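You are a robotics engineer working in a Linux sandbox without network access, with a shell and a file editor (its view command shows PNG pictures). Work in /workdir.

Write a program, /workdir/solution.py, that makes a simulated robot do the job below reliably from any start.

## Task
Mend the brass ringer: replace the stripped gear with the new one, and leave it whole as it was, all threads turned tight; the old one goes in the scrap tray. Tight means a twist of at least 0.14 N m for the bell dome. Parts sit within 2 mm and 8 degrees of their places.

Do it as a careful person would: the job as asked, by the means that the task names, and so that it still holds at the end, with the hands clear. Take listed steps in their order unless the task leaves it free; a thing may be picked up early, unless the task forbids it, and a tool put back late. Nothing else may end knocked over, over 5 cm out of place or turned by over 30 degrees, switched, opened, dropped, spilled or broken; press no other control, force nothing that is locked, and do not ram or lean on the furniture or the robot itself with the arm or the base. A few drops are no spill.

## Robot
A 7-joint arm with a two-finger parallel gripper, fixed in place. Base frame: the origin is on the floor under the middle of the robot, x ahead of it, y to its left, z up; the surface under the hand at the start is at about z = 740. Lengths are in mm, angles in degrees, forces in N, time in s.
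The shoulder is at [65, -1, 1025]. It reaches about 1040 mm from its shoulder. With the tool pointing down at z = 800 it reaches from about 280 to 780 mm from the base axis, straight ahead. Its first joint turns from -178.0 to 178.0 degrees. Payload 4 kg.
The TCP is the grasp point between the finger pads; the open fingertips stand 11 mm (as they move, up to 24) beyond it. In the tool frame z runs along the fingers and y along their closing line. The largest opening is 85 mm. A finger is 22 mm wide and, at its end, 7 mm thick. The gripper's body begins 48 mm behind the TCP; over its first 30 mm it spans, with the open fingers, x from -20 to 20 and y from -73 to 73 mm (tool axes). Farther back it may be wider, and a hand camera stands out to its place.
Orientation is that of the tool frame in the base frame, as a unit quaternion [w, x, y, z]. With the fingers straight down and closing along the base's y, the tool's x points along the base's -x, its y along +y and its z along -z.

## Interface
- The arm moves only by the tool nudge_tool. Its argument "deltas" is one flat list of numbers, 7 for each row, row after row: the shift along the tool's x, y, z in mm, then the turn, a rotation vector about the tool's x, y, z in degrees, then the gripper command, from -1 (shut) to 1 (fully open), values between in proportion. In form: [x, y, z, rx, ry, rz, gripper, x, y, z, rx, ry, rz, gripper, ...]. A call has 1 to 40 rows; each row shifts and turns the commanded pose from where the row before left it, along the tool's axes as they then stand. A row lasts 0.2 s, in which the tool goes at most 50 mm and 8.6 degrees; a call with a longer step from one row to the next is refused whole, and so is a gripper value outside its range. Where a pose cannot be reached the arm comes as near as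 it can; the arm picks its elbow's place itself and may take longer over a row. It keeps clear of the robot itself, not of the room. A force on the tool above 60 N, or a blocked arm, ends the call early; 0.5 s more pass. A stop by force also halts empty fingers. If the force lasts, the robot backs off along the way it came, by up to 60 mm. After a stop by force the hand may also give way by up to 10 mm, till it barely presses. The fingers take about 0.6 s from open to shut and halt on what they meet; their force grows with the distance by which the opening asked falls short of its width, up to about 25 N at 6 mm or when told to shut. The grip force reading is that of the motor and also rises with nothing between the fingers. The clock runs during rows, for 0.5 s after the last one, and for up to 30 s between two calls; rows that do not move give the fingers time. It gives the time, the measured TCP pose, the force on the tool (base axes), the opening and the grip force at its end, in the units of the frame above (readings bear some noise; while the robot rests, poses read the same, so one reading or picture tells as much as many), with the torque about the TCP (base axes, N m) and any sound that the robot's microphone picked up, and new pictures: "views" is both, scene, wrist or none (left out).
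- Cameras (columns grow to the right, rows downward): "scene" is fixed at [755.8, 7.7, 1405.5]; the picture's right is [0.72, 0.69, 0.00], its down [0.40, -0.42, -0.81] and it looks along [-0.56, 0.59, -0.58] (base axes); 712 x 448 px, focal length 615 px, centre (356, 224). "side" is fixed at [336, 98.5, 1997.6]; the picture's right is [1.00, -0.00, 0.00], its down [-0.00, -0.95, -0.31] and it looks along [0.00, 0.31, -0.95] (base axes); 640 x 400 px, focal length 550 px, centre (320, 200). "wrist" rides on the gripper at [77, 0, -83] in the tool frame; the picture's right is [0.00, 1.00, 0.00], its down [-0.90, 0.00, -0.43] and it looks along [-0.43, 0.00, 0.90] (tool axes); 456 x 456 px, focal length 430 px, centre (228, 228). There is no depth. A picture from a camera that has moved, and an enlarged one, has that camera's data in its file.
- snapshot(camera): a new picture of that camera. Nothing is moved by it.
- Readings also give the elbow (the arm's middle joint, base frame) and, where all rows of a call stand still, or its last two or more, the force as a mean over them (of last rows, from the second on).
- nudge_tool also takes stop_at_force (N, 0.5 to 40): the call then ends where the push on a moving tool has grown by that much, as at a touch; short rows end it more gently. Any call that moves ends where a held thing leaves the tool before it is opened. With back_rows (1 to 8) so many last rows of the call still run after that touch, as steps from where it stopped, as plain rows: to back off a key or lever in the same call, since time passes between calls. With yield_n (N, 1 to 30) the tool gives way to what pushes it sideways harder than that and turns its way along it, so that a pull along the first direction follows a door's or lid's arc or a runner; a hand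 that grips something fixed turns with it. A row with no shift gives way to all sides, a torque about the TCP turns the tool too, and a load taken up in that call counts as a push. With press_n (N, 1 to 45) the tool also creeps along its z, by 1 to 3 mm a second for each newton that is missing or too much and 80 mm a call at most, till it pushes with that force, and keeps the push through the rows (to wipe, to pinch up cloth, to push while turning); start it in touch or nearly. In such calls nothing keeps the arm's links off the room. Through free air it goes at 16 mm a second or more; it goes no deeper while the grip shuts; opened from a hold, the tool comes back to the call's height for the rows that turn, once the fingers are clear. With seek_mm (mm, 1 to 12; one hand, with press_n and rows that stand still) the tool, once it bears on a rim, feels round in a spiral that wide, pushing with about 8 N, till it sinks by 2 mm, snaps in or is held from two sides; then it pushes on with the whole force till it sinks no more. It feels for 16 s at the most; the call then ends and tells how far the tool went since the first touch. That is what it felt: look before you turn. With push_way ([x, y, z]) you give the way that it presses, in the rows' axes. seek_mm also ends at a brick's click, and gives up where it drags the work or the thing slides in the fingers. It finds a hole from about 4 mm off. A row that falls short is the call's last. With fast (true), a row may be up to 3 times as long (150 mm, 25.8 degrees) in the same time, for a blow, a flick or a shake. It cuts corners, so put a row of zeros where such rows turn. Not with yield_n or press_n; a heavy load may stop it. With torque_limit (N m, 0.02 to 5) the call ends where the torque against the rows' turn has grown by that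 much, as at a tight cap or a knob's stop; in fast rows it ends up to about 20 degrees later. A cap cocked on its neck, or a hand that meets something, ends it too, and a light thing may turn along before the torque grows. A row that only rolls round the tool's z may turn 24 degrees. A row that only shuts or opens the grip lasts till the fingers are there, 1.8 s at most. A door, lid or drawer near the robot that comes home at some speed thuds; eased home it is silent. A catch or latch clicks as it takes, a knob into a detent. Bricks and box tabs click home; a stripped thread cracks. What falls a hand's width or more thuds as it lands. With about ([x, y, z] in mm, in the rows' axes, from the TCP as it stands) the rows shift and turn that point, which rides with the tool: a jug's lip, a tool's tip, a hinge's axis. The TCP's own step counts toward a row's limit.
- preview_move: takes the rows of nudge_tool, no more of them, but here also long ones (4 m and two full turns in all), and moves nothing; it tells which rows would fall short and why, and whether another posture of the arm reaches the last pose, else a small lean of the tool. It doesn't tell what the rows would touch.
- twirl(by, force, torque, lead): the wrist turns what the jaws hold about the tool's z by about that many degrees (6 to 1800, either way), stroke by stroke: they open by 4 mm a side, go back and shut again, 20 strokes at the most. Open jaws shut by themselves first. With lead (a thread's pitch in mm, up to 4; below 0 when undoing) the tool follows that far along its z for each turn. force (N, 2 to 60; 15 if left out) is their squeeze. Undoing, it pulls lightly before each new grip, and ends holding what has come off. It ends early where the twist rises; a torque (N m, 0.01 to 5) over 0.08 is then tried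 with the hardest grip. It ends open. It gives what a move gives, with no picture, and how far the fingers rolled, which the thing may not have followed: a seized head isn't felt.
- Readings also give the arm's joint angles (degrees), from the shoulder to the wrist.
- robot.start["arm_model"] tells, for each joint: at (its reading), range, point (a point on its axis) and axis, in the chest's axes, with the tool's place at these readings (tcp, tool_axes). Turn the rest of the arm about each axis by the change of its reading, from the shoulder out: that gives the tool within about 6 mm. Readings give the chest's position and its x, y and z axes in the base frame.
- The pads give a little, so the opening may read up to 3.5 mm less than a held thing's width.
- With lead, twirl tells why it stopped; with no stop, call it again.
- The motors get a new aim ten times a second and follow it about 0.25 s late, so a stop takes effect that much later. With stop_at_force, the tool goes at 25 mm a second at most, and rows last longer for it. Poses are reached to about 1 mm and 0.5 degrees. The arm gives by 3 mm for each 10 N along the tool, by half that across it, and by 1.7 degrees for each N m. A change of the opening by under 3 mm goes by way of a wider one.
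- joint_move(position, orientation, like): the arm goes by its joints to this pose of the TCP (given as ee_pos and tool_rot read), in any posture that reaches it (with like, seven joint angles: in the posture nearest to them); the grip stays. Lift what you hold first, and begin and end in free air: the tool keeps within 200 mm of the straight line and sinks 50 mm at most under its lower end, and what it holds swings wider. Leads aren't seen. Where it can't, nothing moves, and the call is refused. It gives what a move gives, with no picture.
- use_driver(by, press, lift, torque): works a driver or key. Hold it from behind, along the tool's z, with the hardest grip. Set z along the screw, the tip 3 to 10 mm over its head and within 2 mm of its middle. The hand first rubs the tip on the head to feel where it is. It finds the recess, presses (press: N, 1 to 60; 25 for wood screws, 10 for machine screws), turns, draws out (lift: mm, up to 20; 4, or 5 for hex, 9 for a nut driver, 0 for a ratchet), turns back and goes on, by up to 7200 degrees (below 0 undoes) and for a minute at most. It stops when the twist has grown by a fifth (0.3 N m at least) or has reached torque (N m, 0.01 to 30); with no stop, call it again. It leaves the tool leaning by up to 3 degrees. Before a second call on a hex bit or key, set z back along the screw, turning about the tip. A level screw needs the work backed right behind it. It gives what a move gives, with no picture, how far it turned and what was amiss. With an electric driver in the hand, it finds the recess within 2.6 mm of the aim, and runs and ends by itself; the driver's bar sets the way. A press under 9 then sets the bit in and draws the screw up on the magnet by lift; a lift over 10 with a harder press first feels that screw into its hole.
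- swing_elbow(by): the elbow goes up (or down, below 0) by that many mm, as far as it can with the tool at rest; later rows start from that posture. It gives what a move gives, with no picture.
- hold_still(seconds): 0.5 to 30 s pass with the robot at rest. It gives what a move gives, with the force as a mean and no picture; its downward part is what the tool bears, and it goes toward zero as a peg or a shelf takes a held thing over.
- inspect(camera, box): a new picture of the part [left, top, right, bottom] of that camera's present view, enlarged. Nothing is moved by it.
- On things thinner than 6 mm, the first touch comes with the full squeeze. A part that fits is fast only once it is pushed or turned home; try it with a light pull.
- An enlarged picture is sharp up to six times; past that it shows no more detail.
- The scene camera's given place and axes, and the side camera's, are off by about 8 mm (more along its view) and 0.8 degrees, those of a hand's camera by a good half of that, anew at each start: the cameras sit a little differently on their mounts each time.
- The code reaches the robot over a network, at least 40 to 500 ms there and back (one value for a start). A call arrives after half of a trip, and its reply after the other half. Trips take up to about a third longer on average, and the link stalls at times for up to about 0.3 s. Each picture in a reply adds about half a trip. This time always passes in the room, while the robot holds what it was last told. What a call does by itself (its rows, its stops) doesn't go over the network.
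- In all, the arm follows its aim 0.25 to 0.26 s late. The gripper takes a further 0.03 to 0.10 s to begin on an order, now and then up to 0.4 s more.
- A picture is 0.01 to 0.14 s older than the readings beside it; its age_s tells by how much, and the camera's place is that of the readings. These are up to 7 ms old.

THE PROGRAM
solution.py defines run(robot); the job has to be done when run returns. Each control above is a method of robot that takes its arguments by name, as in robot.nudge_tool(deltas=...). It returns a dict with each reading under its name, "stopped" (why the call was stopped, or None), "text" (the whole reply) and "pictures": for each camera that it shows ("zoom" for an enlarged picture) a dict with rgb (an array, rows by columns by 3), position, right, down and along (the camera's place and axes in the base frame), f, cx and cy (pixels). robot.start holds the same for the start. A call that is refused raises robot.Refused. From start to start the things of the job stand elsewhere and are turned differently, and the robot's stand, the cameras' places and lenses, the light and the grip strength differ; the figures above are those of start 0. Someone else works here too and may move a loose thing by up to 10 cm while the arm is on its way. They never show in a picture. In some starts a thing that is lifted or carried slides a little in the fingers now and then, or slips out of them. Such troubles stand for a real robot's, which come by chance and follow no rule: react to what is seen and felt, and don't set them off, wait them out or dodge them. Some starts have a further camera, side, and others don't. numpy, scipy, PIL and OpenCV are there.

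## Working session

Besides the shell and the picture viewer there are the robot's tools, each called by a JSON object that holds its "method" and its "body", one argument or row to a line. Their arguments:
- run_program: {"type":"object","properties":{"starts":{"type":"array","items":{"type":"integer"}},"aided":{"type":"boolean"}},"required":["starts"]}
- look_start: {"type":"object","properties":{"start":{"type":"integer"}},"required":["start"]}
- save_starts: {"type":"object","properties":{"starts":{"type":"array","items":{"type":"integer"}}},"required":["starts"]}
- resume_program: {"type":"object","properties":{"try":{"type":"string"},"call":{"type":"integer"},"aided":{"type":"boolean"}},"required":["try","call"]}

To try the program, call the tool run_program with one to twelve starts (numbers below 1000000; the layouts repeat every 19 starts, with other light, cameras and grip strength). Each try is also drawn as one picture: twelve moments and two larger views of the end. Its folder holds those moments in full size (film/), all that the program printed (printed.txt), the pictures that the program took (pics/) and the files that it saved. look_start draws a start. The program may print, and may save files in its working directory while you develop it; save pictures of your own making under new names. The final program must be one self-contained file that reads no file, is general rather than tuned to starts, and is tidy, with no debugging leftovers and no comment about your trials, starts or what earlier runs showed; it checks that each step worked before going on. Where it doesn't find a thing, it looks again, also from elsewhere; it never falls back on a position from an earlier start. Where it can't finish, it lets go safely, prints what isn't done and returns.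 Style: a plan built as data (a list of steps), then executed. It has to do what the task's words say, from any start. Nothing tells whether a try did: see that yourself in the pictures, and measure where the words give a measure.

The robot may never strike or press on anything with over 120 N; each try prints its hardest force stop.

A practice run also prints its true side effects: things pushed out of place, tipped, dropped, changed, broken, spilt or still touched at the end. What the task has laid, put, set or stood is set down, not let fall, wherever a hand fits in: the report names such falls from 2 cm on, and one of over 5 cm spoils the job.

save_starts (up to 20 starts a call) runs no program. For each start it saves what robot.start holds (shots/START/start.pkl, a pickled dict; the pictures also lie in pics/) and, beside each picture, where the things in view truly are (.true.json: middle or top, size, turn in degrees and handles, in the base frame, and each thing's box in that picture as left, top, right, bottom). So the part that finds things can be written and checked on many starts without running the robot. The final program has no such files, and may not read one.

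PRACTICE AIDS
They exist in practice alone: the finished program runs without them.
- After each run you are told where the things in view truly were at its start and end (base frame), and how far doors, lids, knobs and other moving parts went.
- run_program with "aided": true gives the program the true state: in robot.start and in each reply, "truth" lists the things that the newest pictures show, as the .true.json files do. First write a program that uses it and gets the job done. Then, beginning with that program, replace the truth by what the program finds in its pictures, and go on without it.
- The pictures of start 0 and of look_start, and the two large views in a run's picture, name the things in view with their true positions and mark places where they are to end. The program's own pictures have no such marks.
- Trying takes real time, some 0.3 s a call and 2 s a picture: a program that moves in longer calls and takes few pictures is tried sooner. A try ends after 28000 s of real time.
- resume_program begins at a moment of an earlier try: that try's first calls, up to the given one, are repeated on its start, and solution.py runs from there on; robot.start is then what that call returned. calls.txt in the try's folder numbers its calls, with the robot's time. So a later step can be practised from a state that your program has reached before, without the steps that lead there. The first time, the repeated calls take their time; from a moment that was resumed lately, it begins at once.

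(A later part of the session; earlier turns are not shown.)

View /workdir/v/sc1.png

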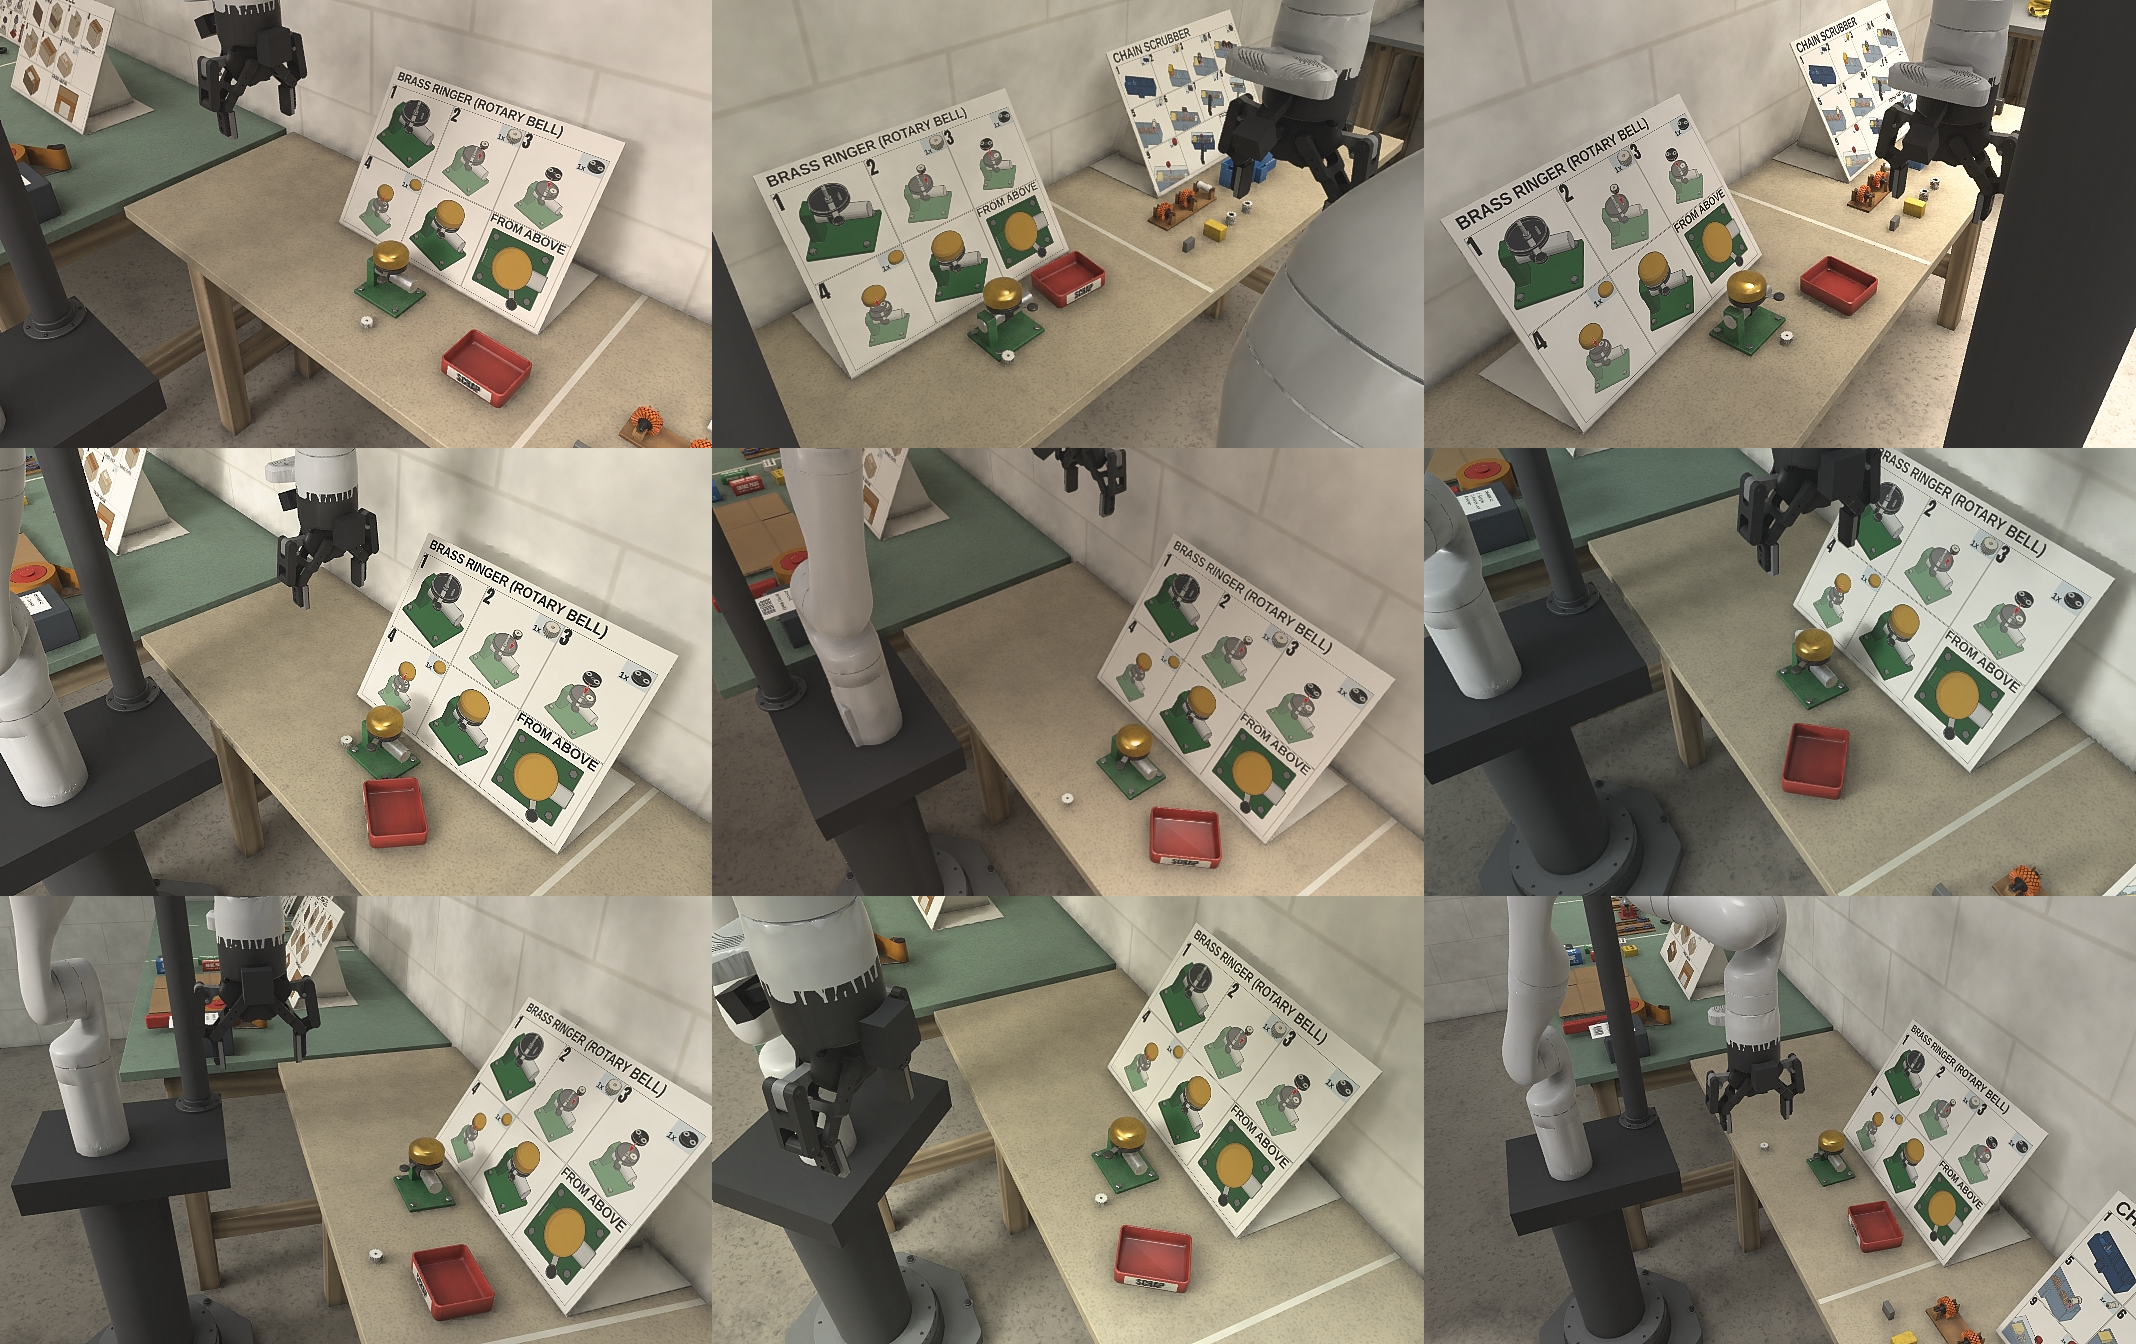

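View /workdir/v/sc2.png

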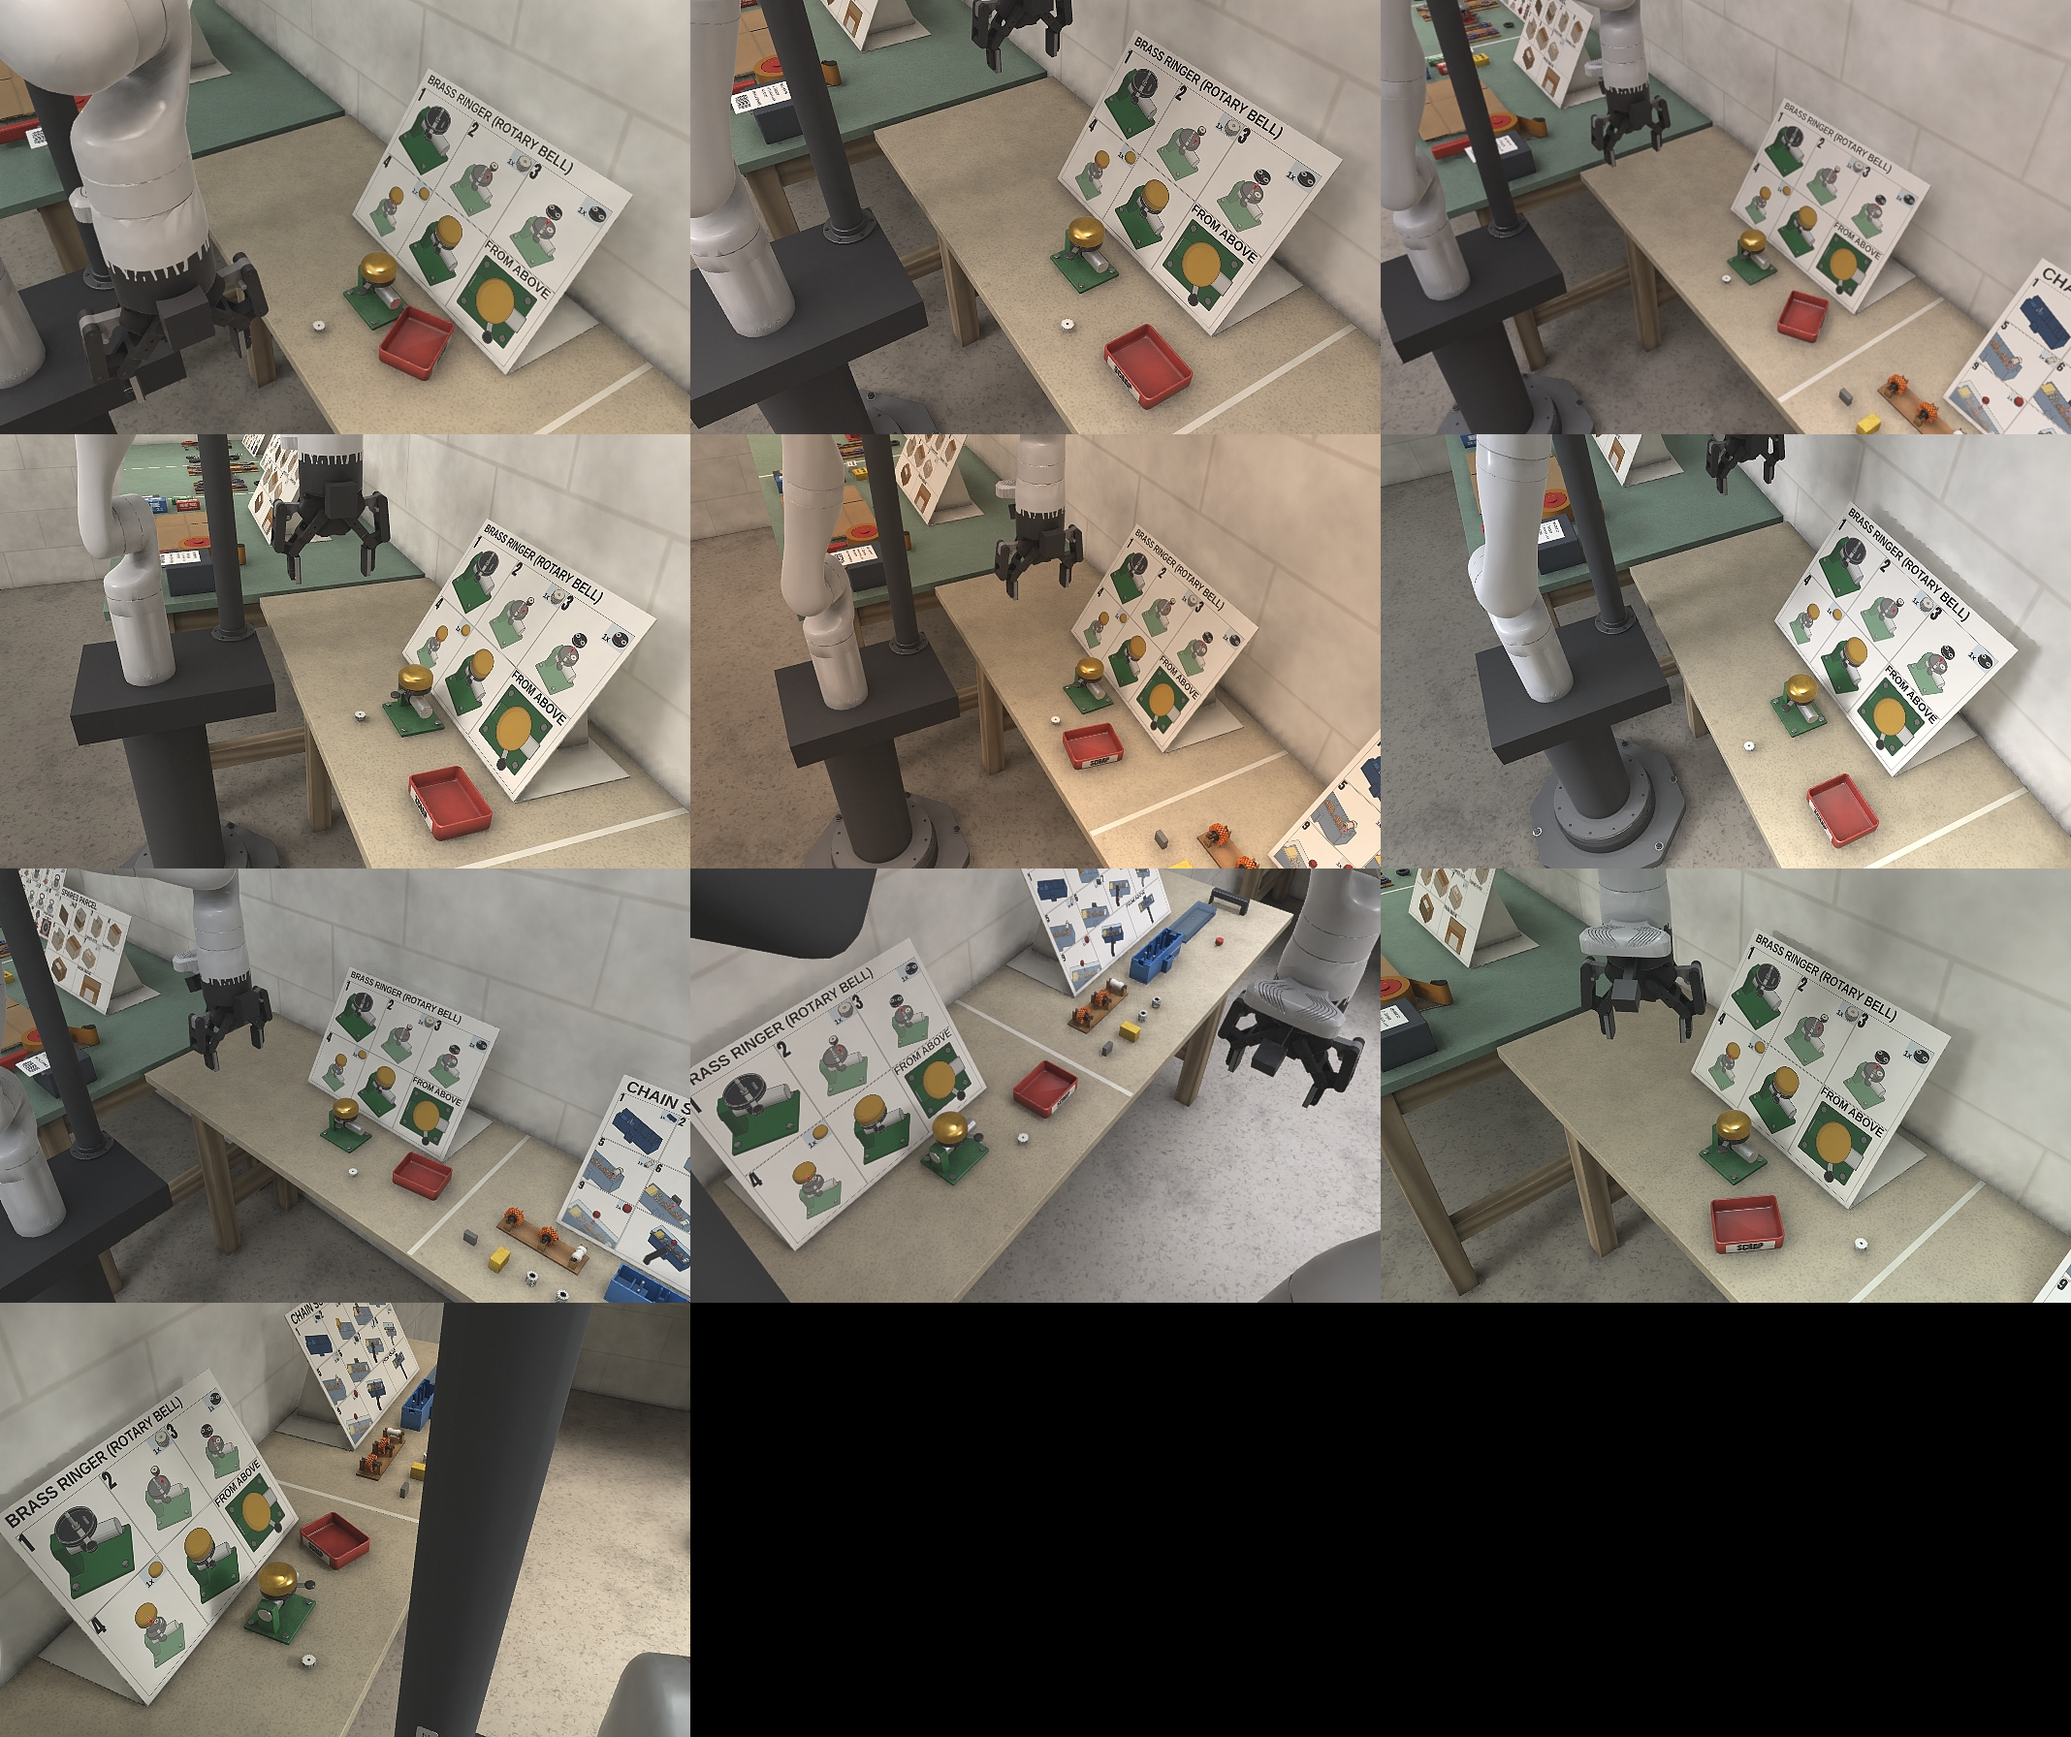

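```bash
cd /workdir && cat > solution.py <<'EOF'
import numpy as np
from PIL import Image
from scipy.spatial.transform import Rotation as Rot

def R_of(q): return Rot.from_quat([q[1],q[2],q[3],q[0]]).as_matrix()
def save(r,n):
    for k,p in r['pictures'].items():
        Image.fromarray(p['rgb']).save(f'x_{n}_{k}.png')
def run(robot):
    print(robot.start.get('truth'))
    print([a for a in dir(robot) if not a.startswith('_')])
    for i,b in enumerate([(205,45,272,105),(268,45,335,105),(333,45,400,105),(205,95,272,155),(268,95,335,155),(333,95,400,155)]):
        r=robot.inspect(camera='side',box=list(b)); save(r,f'side{i}')
    print(r['text'], {k:(v if k!='rgb' else v.shape) for k,v in r['pictures']['zoom'].items()})
    for i,b in enumerate([(365,80,455,175),(435,100,530,200),(505,125,615,240),(340,150,430,245),(400,185,490,280),(465,205,575,325),(345,230,435,330)]):
        r=robot.inspect(camera='scene',box=list(b)); save(r,f'scene{i}')
    print(r['text'], {k:(v if k!='rgb' else v.shape) for k,v in r['pictures']['zoom'].items()})
    r=robot.inspect(camera='wrist',box=[315,165,435,285]); save(r,f'wrist0')
    print(r['text'], {k:(v if k!='rgb' else v.shape) for k,v in r['pictures']['zoom'].items()})
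    r=robot.inspect(camera='wrist',box=[258,207,318,267]); save(r,f'wrist1')
    print(r['text'], {k:(v if k!='rgb' else v.shape) for k,v in r['pictures']['zoom'].items()})
    print(r.keys())
EOF
```

```text
(no output)
```

{"method": "run_program", "body": {
  "starts": [0],
  "aided": true
}}

```text
start 0: the program ran to its end; ended at 4 s after 15 calls; force stops 0; side effects: none; picture: runs/002_start0/film.png
truly, at the start (base frame, mm): new gear middle [302.0, 490.0, 746.0], turned 43.0 degrees; bell dome middle [280.0, 568.0, 826.0], turned 0.0 degrees; scrap tray top [485.0, 533.0, 744.0], turned 0.0 degrees; leaflet middle [293.0, 744.0, 873.0], turned -1.0 degrees
truly, at the end (base frame, mm): new gear middle [302.0, 490.0, 746.0], turned 43.0 degrees; bell dome middle [280.0, 568.0, 826.0], turned 0.0 degrees; scrap tray top [485.0, 533.0, 744.0], turned 0.0 degrees; leaflet middle [293.0, 744.0, 873.0], turned -1.0 degrees
[{'name': 'new gear', 'centre': [302.0, 490.0, 746.0], 'size': [17.0, 16.0, 12.0], 'yaw': 43.0, 'tilt': 0, 'foot_top_z': [740.0, 752.0]}, {'name': 'bell dome', 'centre': [280.0, 568.0, 826.0], 'size': [56.0, 56.0, 23.0], 'yaw': 0.0, 'tilt': 0, 'foot_top_z': [814.0, 837.0]}, {'name': 'scrap tray', 'top': [485.0, 533.0, 744.0], 'size': [90.0, 70.0], 'yaw': 0.0}, {'name': 'leaflet', 'centre': [293.0, 744.0, 873.0], 'size': [420.0, 193.0, 265.0], 'yaw': -1.0, 'tilt': 0, 'foot_top_z': [740.0, 1005.0]}]
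['Refused', 'start']
6.67 times; it has an f, cx and cy of its own {'position': array([ 336. ,   98.5, 1997.6]), 'right': array([ 1.    , -0.0043,  0.    ]), 'down': array([-0.0041, -0.9497, -0.3131]), 'along': array([ 0.0013,  0.3131, -0.9497]), 'f': 3663.3, 'cx': 10.0, 'cy': 700.0, 'age_s': 0.052, 'rgb': (400, 640, 3)}
4.48 times; it has an f, cx and cy of its own {'position': array([ 755.8,    7.7, 1405.5]), 'right': array([0.7217, 0.6922, 0.    ]), 'down': array([ 0.403 , -0.4202, -0.813 ]), 'along': array([-0.5628,  0.5868, -0.5822]), 'f': 2757.1, 'cx': 203.7, 'cy': -26.9, 'age_s': 0.025, 'rgb': (448, 712, 3)}
3.80 times; it has an f, cx and cy of its own {'position': array([ 102.1,  423.4, 1152.8]), 'right': array([-5.e-04,  1.e+00, -5.e-04]), 'down': array([9.028e-01, 7.000e-04, 4.299e-01]), 'along': array([ 4.299e-01, -2.000e-04, -9.028e-01]), 'f': 1633.4, 'cx': -330.6, 'cy': 239.4, 'age_s': 0.018, 'rgb': (456, 456, 3)}
7.60 times; it has an f, cx and cy of its own {'position': array([ 102.1,  423.4, 1152.8]), 'right': array([-6.e-04,  1.e+00, -4.e-04]), 'down': array([9.028e-01, 7.000e-04, 4.299e-01]), 'along': array([ 4.299e-01, -1.000e-04, -9.028e-01]), 'f': 3266.9, 'cx': -228.0, 'cy': 159.6, 'age_s': 0.022, 'rgb': (456, 456, 3)}
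dict_keys(['stopped', 'text', '7.60 times; it has an f, cx and cy of its own', 'truth', 'pictures'])
```

```bash
cd /workdir && ls -R runs/002_start0 | head -80; cat runs/002_start0/calls.txt | head; cat > g.py <<'EOF'
import sys,numpy as np,cv2
from PIL import Image
def grid(files,n,out,scale=1.0,label=True):
    l=[np.array(Image.open(f).convert('RGB')) if isinstance(f,str) else f for f in files]
    if scale!=1: l=[cv2.resize(i,None,fx=scale,fy=scale,interpolation=cv2.INTER_AREA if scale<1 else cv2.INTER_CUBIC) for i in l]
    H=max(i.shape[0] for i in l);W=max(i.shape[1] for i in l)
    o=[]
    for f,i in zip(files,l):
        c=np.zeros((H,W,3),np.uint8);c[:i.shape[0],:i.shape[1]]=i
        if label and isinstance(f,str): cv2.putText(c,'/'.join(f.split('/')[-3:]).replace('runs/','').replace('pics/','')[-40:],(3,12),0,0.42,(0,255,255),1)
        o.append(c)
    while len(o)%n:o.append(o[0]*0)
    Image.fromarray(np.vstack([np.hstack(o[i:i+n]) for i in range(0,len(o),n)])).save(out)
if __name__=='__main__':
    grid(sys.argv[4:],int(sys.argv[2]),sys.argv[1],float(sys.argv[3]))
EOF
python3 g.py v/a.png 3 1 runs/002_start0/x_scene*zoom.png runs/002_start0/x_wrist*
```

```text
runs/002_start0:
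calls.txt
film
film.png
pics
printed.txt
solution.py
x_scene0_zoom.png
x_scene1_zoom.png
x_scene2_zoom.png
x_scene3_zoom.png
x_scene4_zoom.png
x_scene5_zoom.png
x_scene6_zoom.png
x_side0_zoom.png
x_side1_zoom.png
x_side2_zoom.png
x_side3_zoom.png
x_side4_zoom.png
x_side5_zoom.png
x_wrist0_zoom.png
x_wrist1_zoom.png

runs/002_start0/film:
00_0s.png
01_0s.png
02_0s.png
03_0s.png
04_0s.png
05_0s.png
06_4s.png
07_4s.png
08_4s.png
09_4s.png
10_4s.png
11_4s.png

runs/002_start0/pics:
000_scene.json
000_scene.png
000_side.json
000_side.png
000_wrist.json
000_wrist.png
001_zoom.json
001_zoom.png
002_zoom.json
002_zoom.png
003_zoom.json
003_zoom.png
004_zoom.json
004_zoom.png
005_zoom.json
005_zoom.png
006_zoom.json
006_zoom.png
007_zoom.json
007_zoom.png
008_zoom.json
008_zoom.png
009_zoom.json
009_zoom.png
010_zoom.json
010_zoom.png
011_zoom.json
011_zoom.png
012_zoom.json
012_zoom.png
013_zoom.json
013_zoom.png
014_zoom.json
014_zoom.png
015_zoom.json
015_zoom.png
1 0.1 s inspect
2 0.4 s inspect
3 0.6 s inspect
4 0.9 s inspect
5 1.2 s inspect
6 1.5 s inspect
7 1.8 s inspect
8 2.1 s inspect
9 2.4 s inspect
10 2.7 s inspect
```

View /workdir/v/a.png

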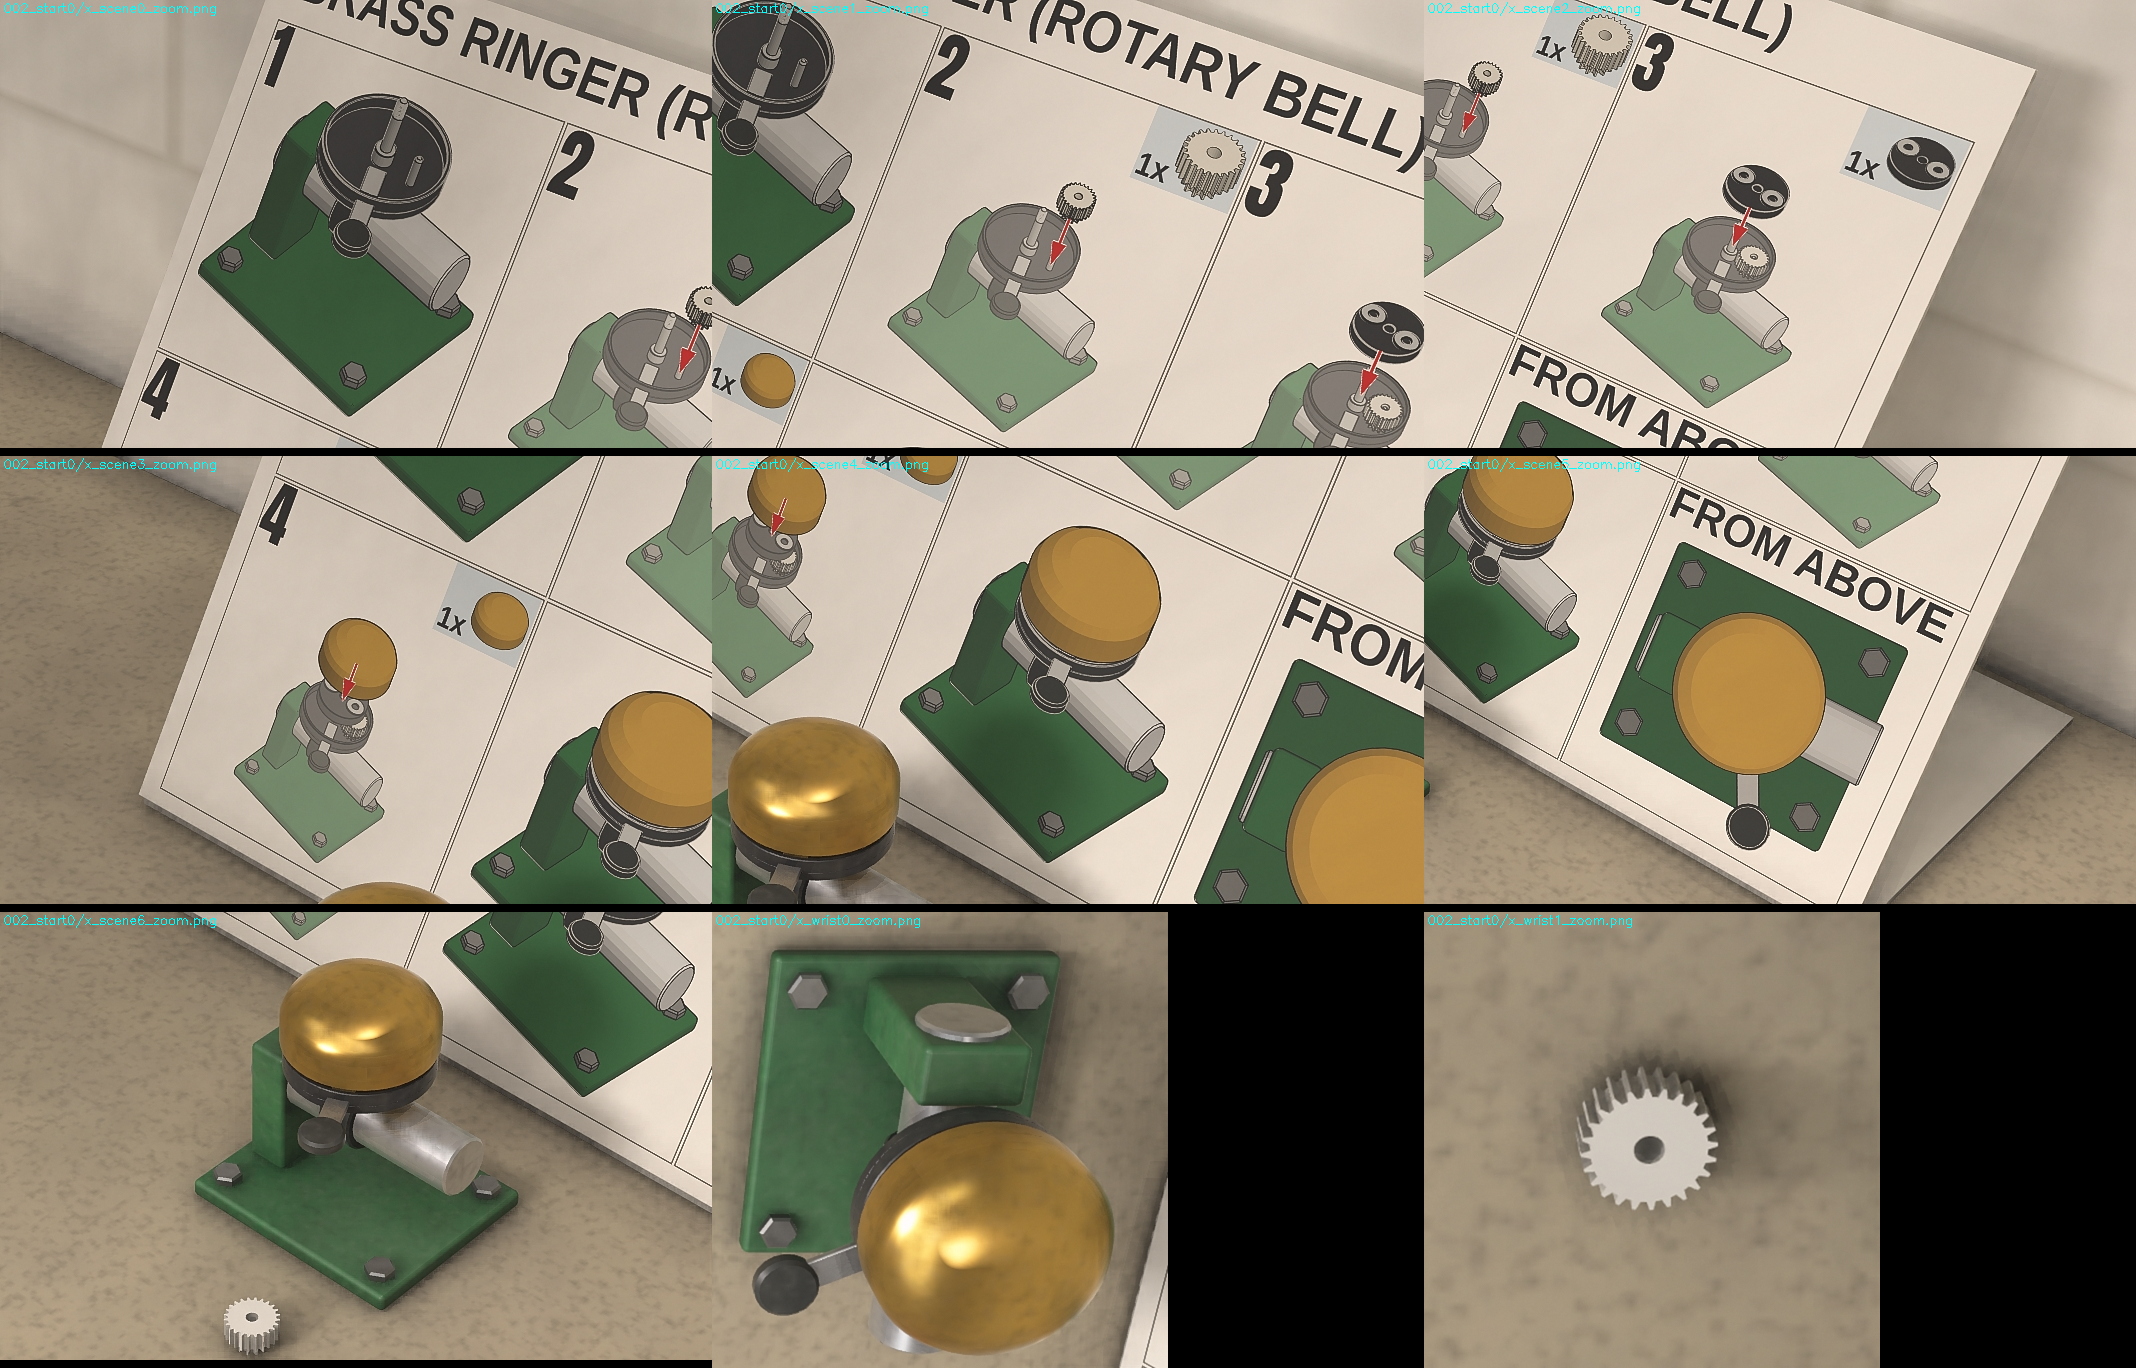

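```bash
cd /workdir && cat > lib0.py <<'EOF'
import numpy as np, pickle
from PIL import Image
from scipy.spatial.transform import Rotation as Rot

def R_of(q): return Rot.from_quat([q[1],q[2],q[3],q[0]]).as_matrix()
def q_of(R):
    q=Rot.from_matrix(R).as_quat(); return [float(q[3]),float(q[0]),float(q[1]),float(q[2])]
def down(yaw,tilt=0):
    "tool x (camera side) points along the heading yaw"
    a=np.radians(yaw); x=np.array([np.cos(a),np.sin(a),0]); z=np.array([0,0,-1.])
    R=np.column_stack([x,np.cross(z,x),z])
    return R@Rot.from_euler('y',tilt,degrees=True).as_matrix()
class A:
    def __init__(s,robot,grip=None):
        s.r=robot; s.log=[]; s.upd(robot.start); s.sync(); s.g=1.0 if grip is None else grip
    def upd(s,r,name=''):
        if 'ee_pos' in r:
            s.last=r; s.p=np.array(r['ee_pos'],float); s.R=R_of(r['tool_rot'])
            if name: print(name,'t',r['time'],'p',r['ee_pos'],'q',r['tool_rot'],'F',r['contact_force'],'T',r['ft_torque'],'gap',r['finger_gap'],r['grip_force'],'j7',r['joint angles'][6],'stop',r['stopped'], [k for k in r if k not in ('time','ee_pos','tool_rot','contact_force','ft_torque','finger_gap','grip_force','joint angles','elbow','chest position','chest axes','stopped','text','pictures','truth')])
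        return r
    def sync(s): s.cp=s.p.copy(); s.cR=s.R.copy()
    def move(s,p=None,R=None,g=None,step=40,rest=0,name='move',**kw):
        s.sync()
        p=s.cp if p is None else np.array(p,float); R=s.cR if R is None else R
        if g is not None: s.g=g
        rv=Rot.from_matrix(s.cR.T@R).as_rotvec()
        n=int(max(1,np.ceil(np.linalg.norm(p-s.cp)/step),np.ceil(np.degrees(np.linalg.norm(rv))/8)))
        rows=[];Rc=s.cR
        for i in range(n):
            rows+=list(Rc.T@(p-s.cp)/n)+list(np.degrees(rv)/n)+[s.g]
            Rc=Rc@Rot.from_rotvec(rv/n).as_matrix()
        rows+=[0,0,0,0,0,0,s.g]*rest
        r=s.upd(s.r.nudge_tool(deltas=[float(x) for x in rows],**kw),name)
        print('    err',np.round(s.p-p,2),np.round(np.degrees(Rot.from_matrix(R.T@s.R).as_rotvec()),2))
        return r
    def grip(s,g,rest=1,name='grip'):
        s.g=g
        return s.upd(s.r.nudge_tool(deltas=[0,0,0,0,0,0,g]*rest),name)
    def shot(s,name,P=None,size=120,cam='wrist'):
        if P is None: r=s.r.snapshot(camera=cam); pic=r['pictures'][cam]
        else:
            if cam=='wrist':
                c=s.r.snapshot(camera=cam)['pictures'][cam] if not hasattr(s,'he') else None
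                if c is not None:
                    s.he=(s.R.T@(c['position']-s.p),s.R.T@np.column_stack([c['right'],c['down'],c['along']]))
                C=s.p+s.R@s.he[0];M=s.R@s.he[1];f,cx,cy=429.9,228,228;W=H=456
            else:
                c=s.r.start['pictures'].get(cam) or s.r.snapshot(camera=cam)['pictures'][cam]
                C=c['position'];M=np.column_stack([c['right'],c['down'],c['along']]);f,cx,cy=c['f'],c['cx'],c['cy'];H,W=c['rgb'].shape[:2]
            v=M.T@(np.array(P)-C);u=np.array([cx+f*v[0]/v[2],cy+f*v[1]/v[2]])
            u=np.clip(u,size/2,[W-size/2,H-size/2])
            r=s.r.inspect(camera=cam,box=[int(u[0]-size/2),int(u[1]-size/2),int(u[0]+size/2),int(u[1]+size/2)]);pic=r['pictures']['zoom']
        Image.fromarray(pic['rgb']).save(f'x_{name}.png')
        pickle.dump(dict(pic=pic,p=s.p,R=s.R,truth=r.get('truth'),last={k:v for k,v in s.last.items() if k!='pictures'}),open(f'x_{name}.pkl','wb'))
        if r.get('truth'): s.truth={t['name']:t for t in r['truth']}
        return pic
def T(r): return {t['name']:t for t in r['truth']}
def gcmd(mm): return float(np.clip(mm/85*2-1,-1,1))
EOF
cat > body.py <<'EOF'
def run(robot):
    a=A(robot); t=T(robot.start); D=np.array(t['bell dome']['centre'])
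    R=down(-90)
    a.move([D[0],D[1],930],R)
    a.shot('d1'); a.shot('d1z',D,200)
    a.move([D[0],D[1],880],R)
    a.shot('d2')
    a.move([D[0],D[1],836],R,stop_at_force=5)
    a.shot('d3'); a.shot('d3s',D,80,'scene')
    r=a.grip(gcmd(50),3)
    a.shot('d4s',D,80,'scene')
    r=a.upd(robot.twirl(by=-1080,force=30,lead=-1.0),'twirl'); print(r['text'])
    a.shot('d5'); a.shot('d5s',D,80,'scene'); print(a.truth)
EOF
cat lib0.py body.py > solution.py
```

```text
(no output)
```

{"method": "run_program", "body": {
  "starts": [0],
  "aided": true
}}

```text
start 0: the program ran to its end; ended at 79 s after 14 calls; force stops 0; side effects: none; picture: runs/003_start0/film.png
truly, at the start (base frame, mm): new gear middle [302.0, 490.0, 746.0], turned 43.0 degrees; bell dome middle [280.0, 568.0, 826.0], turned 0.0 degrees; scrap tray top [485.0, 533.0, 744.0], turned 0.0 degrees; leaflet middle [293.0, 744.0, 873.0], turned -1.0 degrees
truly, at the end (base frame, mm): new gear middle [302.0, 490.0, 746.0], turned 43.0 degrees; bell dome middle [280.0, 568.0, 827.0], turned -10.0 degrees; stripped gear middle [296.0, 568.0, 812.0], turned 0.0 degrees; scrap tray top [485.0, 533.0, 744.0], turned 0.0 degrees; leaflet middle [293.0, 744.0, 873.0], turned -1.0 degrees; scrap tray middle [485.0, 533.0, 754.0], turned 0.0 degrees; swarf magnet middle [645.0, 503.0, 751.0], turned 0.0 degrees; brush wheel middle [684.0, 588.0, 765.0], turned 0.0 degrees; wiper pad middle [710.0, 493.0, 754.0], turned 0.0 degrees
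5.0 p [278.6, 570.4, 881.1] q [0.003, -0.707, 0.707, 0.001] F [0.3, -0.5, 0.5] T [-0.02, -0.02, -0.01] gap 85.2 0.0 j7 173.0 stop None ["joints allow a turn about the tool's z of"]
    err [-1.4  2.4  1.1] [ 0.16 -0.32  0.  ]
move t 7.6 p [281.1, 566.6, 835.5] q [-0.003, -0.707, 0.707, 0.001] F [0.9, 0.8, 0.8] T [0.0, 0.01, 0.01] gap 85.2 0.0 j7 171.8 stop None ["joints allow a turn about the tool's z of"]
    err [ 1.1 -1.4 -0.5] [-0.32  0.16  0.  ]
grip t 9.8 p [280.3, 566.7, 836.3] q [0.002, 0.707, -0.707, -0.003] F [0.2, 0.3, 2.7] T [-0.04, 0.04, 0.01] gap 56.0 22.0 j7 171.8 stop None ['mean force', "joints allow a turn about the tool's z of"]
twirl t 79.0 p [280.0, 568.1, 838.5] q [0.004, -0.643, 0.766, -0.002] F [0.2, -0.8, 0.0] T [-0.01, 0.01, 0.0] gap 69.8 0.0 j7 164.8 stop None ['mean force', 'fingers rolled', 'strokes']
time: 79.0
ee_pos: [280.0, 568.1, 838.5]
tool_rot: [0.004, -0.643, 0.766, -0.002]
contact_force: [0.2, -0.8, 0.0]
mean force: [-0.1, -0.09, 0.09]
ft_torque: [-0.01, 0.01, 0.0]
finger_gap: 69.8
grip_force: 0.0
joint angles: [48.2, 60.8, -50.7, 64.5, 45.5, 73.2, 164.8]
elbow: [308.3, 268.3, 1233.0]
chest position: [-0.1, -0.0, 1024.8]
chest axes: [[1.0, 0.0, 0.0], [0.0, 1.0, 0.0], [0.0, 0.0, 1.0]]
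fingers rolled: -710.0
strokes: 5
{'new gear': {'name': 'new gear', 'centre': [302.0, 490.0, 746.0], 'size': [17.0, 16.0, 12.0], 'yaw': 43.0, 'tilt': 0, 'foot_top_z': [740.0, 752.0]}, 'bell dome': {'name': 'bell dome', 'centre': [280.0, 568.0, 827.0], 'size': [56.0, 56.0, 23.0], 'yaw': -10.0, 'tilt': 0, 'foot_top_z': [816.0, 839.0]}, 'stripped gear': {'name': 'stripped gear', 'centre': [296.0, 568.0, 812.0], 'size': [17.0, 16.0, 12.0], 'yaw': 0.0, 'tilt': 0, 'foot_top_z': [806.0, 818.0]}, 'scrap tray': {'name': 'scrap tray', 'centre': [485.0, 533.0, 754.0], 'size': [100.0, 80.0, 28.0], 'yaw': 0.0, 'tilt': 0, 'foot_top_z': [740.0, 768.0]}, 'leaflet': {'name': 'leaflet', 'centre': [293.0, 744.0, 873.0], 'size': [420.0, 193.0, 265.0], 'yaw': -1.0, 'tilt': 0, 'foot_top_z': [740.0, 1005.0]}, 'swarf magnet': {'name': 'swarf magnet', 'centre': [645.0, 503.0, 751.0], 'size': [24.0, 10.0, 22.0], 'yaw': 0.0, 'tilt': 0, 'foot_top_z': [740.0, 762.0]}, 'brush wheel': {'name': 'brush wheel', 'centre': [684.0, 588.0, 765.0], 'size': [34.0, 34.0, 39.0], 'yaw': 0.0, 'tilt': 90, 'foot_top_z': [745.0, 785.0]}, 'wiper pad': {'name': 'wiper pad', 'centre': [710.0, 493.0, 754.0], 'size': [21.0, 37.0, 28.0], 'yaw': 0.0, 'tilt': 0, 'foot_top_z': [740.0, 768.0]}}
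```

```bash
cd /workdir && head -8 runs/003_start0/printed.txt | cut -c1-400; cat runs/003_start0/calls.txt; python3 g.py v/a.png 4 0.8 runs/003_start0/x_d*.png
```

```text
move t 3.3 p [281.7, 568.2, 929.5] q [0.001, 0.708, -0.707, 0.001] F [0.1, 0.1, 0.0] T [0.01, -0.01, 0.02] gap 85.2 0.1 j7 175.6 stop None ["joints allow a turn about the tool's z of"]
    err [ 1.7  0.2 -0.5] [-0.    0.16 -0.08]
move t 5.0 p [278.6, 570.4, 881.1] q [0.003, -0.707, 0.707, 0.001] F [0.3, -0.5, 0.5] T [-0.02, -0.02, -0.01] gap 85.2 0.0 j7 173.0 stop None ["joints allow a turn about the tool's z of"]
    err [-1.4  2.4  1.1] [ 0.16 -0.32  0.  ]
move t 7.6 p [281.1, 566.6, 835.5] q [-0.003, -0.707, 0.707, 0.001] F [0.9, 0.8, 0.8] T [0.0, 0.01, 0.01] gap 85.2 0.0 j7 171.8 stop None ["joints allow a turn about the tool's z of"]
    err [ 1.1 -1.4 -0.5] [-0.32  0.16  0.  ]
grip t 9.8 p [280.3, 566.7, 836.3] q [0.002, 0.707, -0.707, -0.003] F [0.2, 0.3, 2.7] T [-0.04, 0.04, 0.01] gap 56.0 22.0 j7 171.8 stop None ['mean force', "joints allow a turn about the tool's z of"]
twirl t 79.0 p [280.0, 568.1, 838.5] q [0.004, -0.643, 0.766, -0.002] F [0.2, -0.8, 0.0] T [-0.01, 0.01, 0.0] gap 69.8 0.0 j7 164.8 stop None ['mean force', 'fingers rolled', 'strokes']
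1 3.3 s nudge_tool
2 3.4 s snapshot
3 3.7 s snapshot
4 3.8 s inspect
5 5.0 s nudge_tool
6 5.1 s snapshot
7 7.6 s nudge_tool
8 7.7 s snapshot
9 8.0 s inspect
10 9.8 s nudge_tool
11 9.9 s inspect
12 79.0 s twirl
13 79.1 s snapshot
14 79.3 s inspect
```

View /workdir/v/a.png

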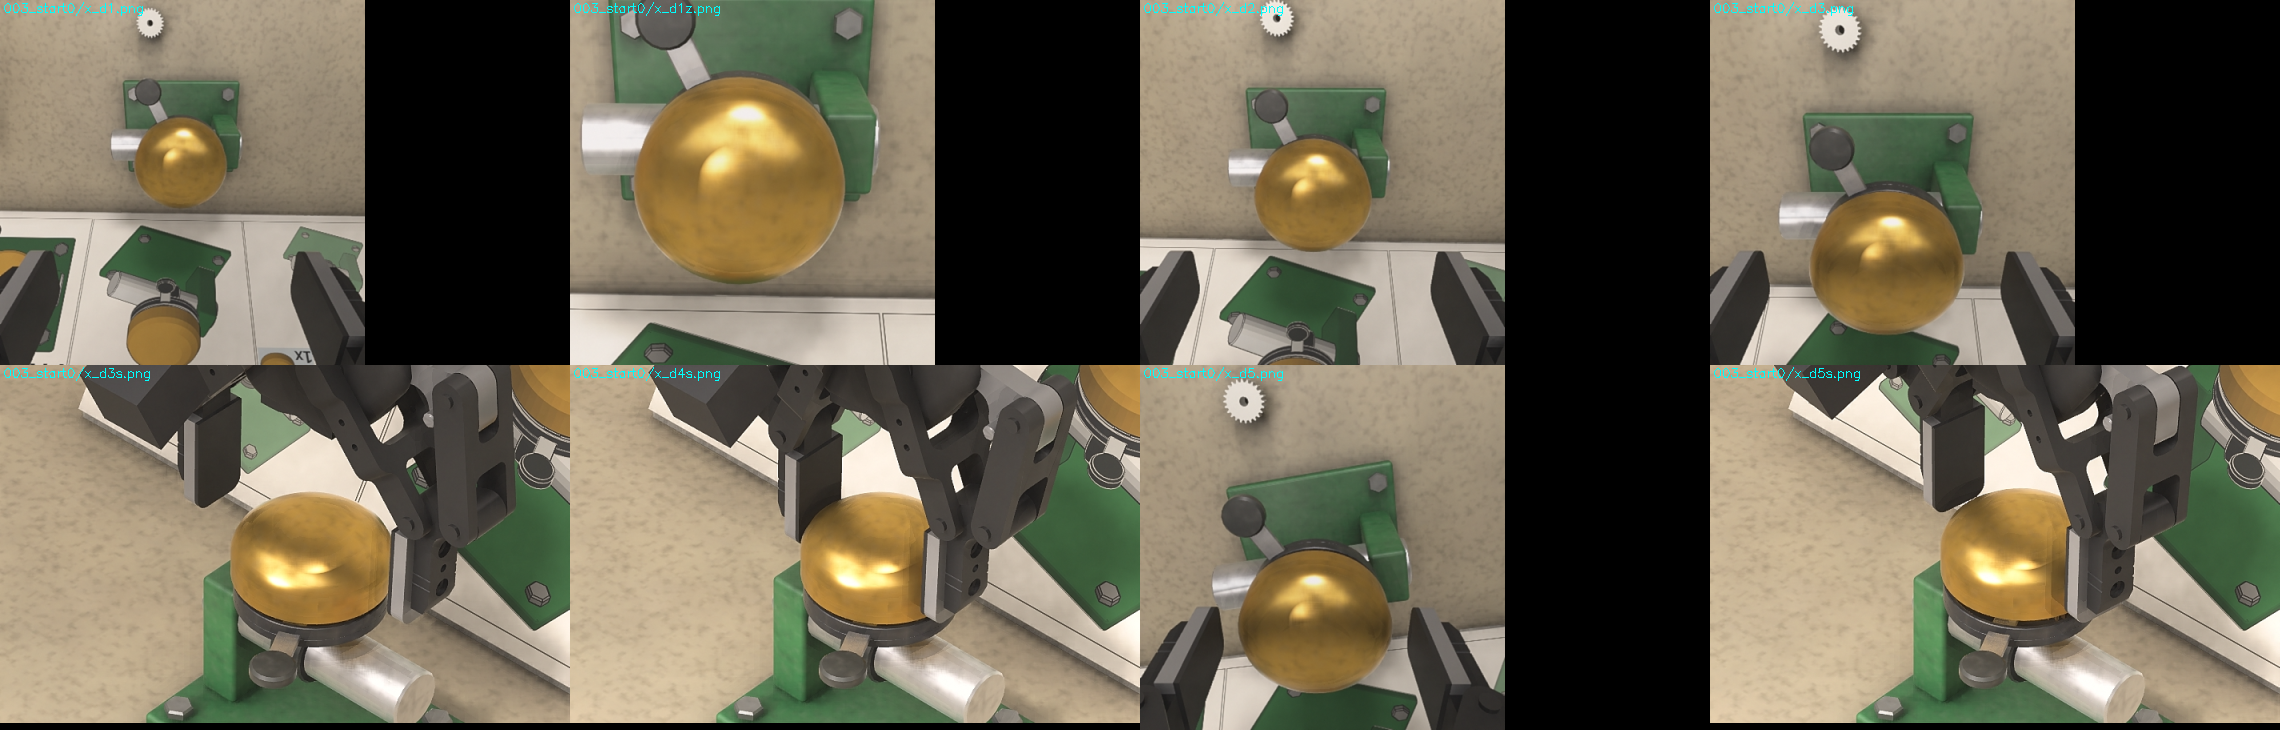

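```bash
cd /workdir && python3 - <<'EOF'
s=open('lib0.py').read()
s=s.replace("""name='move',**kw):
        s.sync()
""","""name='move',sync=False,**kw):
        if sync: s.sync()
""")
s=s.replace("""        print('    err'""","""        s.cp=p.copy(); s.cR=R.copy()
        if r['stopped']: s.sync()
        print('    err'""")
s=s.replace("'pictures','truth')])","""'pictures','truth',"joints allow a turn about the tool's z of",'mean force')], r.get('mean force',''))""")
s=s.replace("""    def grip(s,g""","""    def fix(s,p,R=None,n=2,name='fix'):
        p=np.array(p,float); R=s.cR if R is None else R
        for i in range(n):
            s.sync(); s.move(p,R,rest=1,name=name)
        s.cp=p.copy(); s.cR=R.copy()
    def show(s):
        for k,t in s.truth.items():
            if k not in ('leaflet','swarf magnet','brush wheel','wiper pad','scrap tray'): print('      ',k,[v for kk,v in t.items() if kk!='name'])
    def grip(s,g""")
open('lib0.py','w').write(s)
EOF
cat > body.py <<'EOF'
def run(robot):
    a=A(robot); D=np.array([280,568,826.])
    for i in range(4):
        r=a.upd(robot.twirl(by=-1080,force=30,lead=-0.8),'twirl'); print(r['text'].split('\n')[12:])
        a.shot(f'e{i}s',D,80,'scene'); a.show()
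        if r['finger_gap']<60: break
    a.g=gcmd(50); a.sync()
    a.move(a.p+[0,0,10],stop_at_force=8,step=3)
    a.shot(f'e8s',D,80,'scene'); a.show()
    a.move(a.p+[0,0,40],stop_at_force=8)
    a.shot(f'e9s',D,80,'scene'); a.show()
    a.shot('e9w')
EOF
cat lib0.py body.py > solution.py
```

```text
(no output)
```

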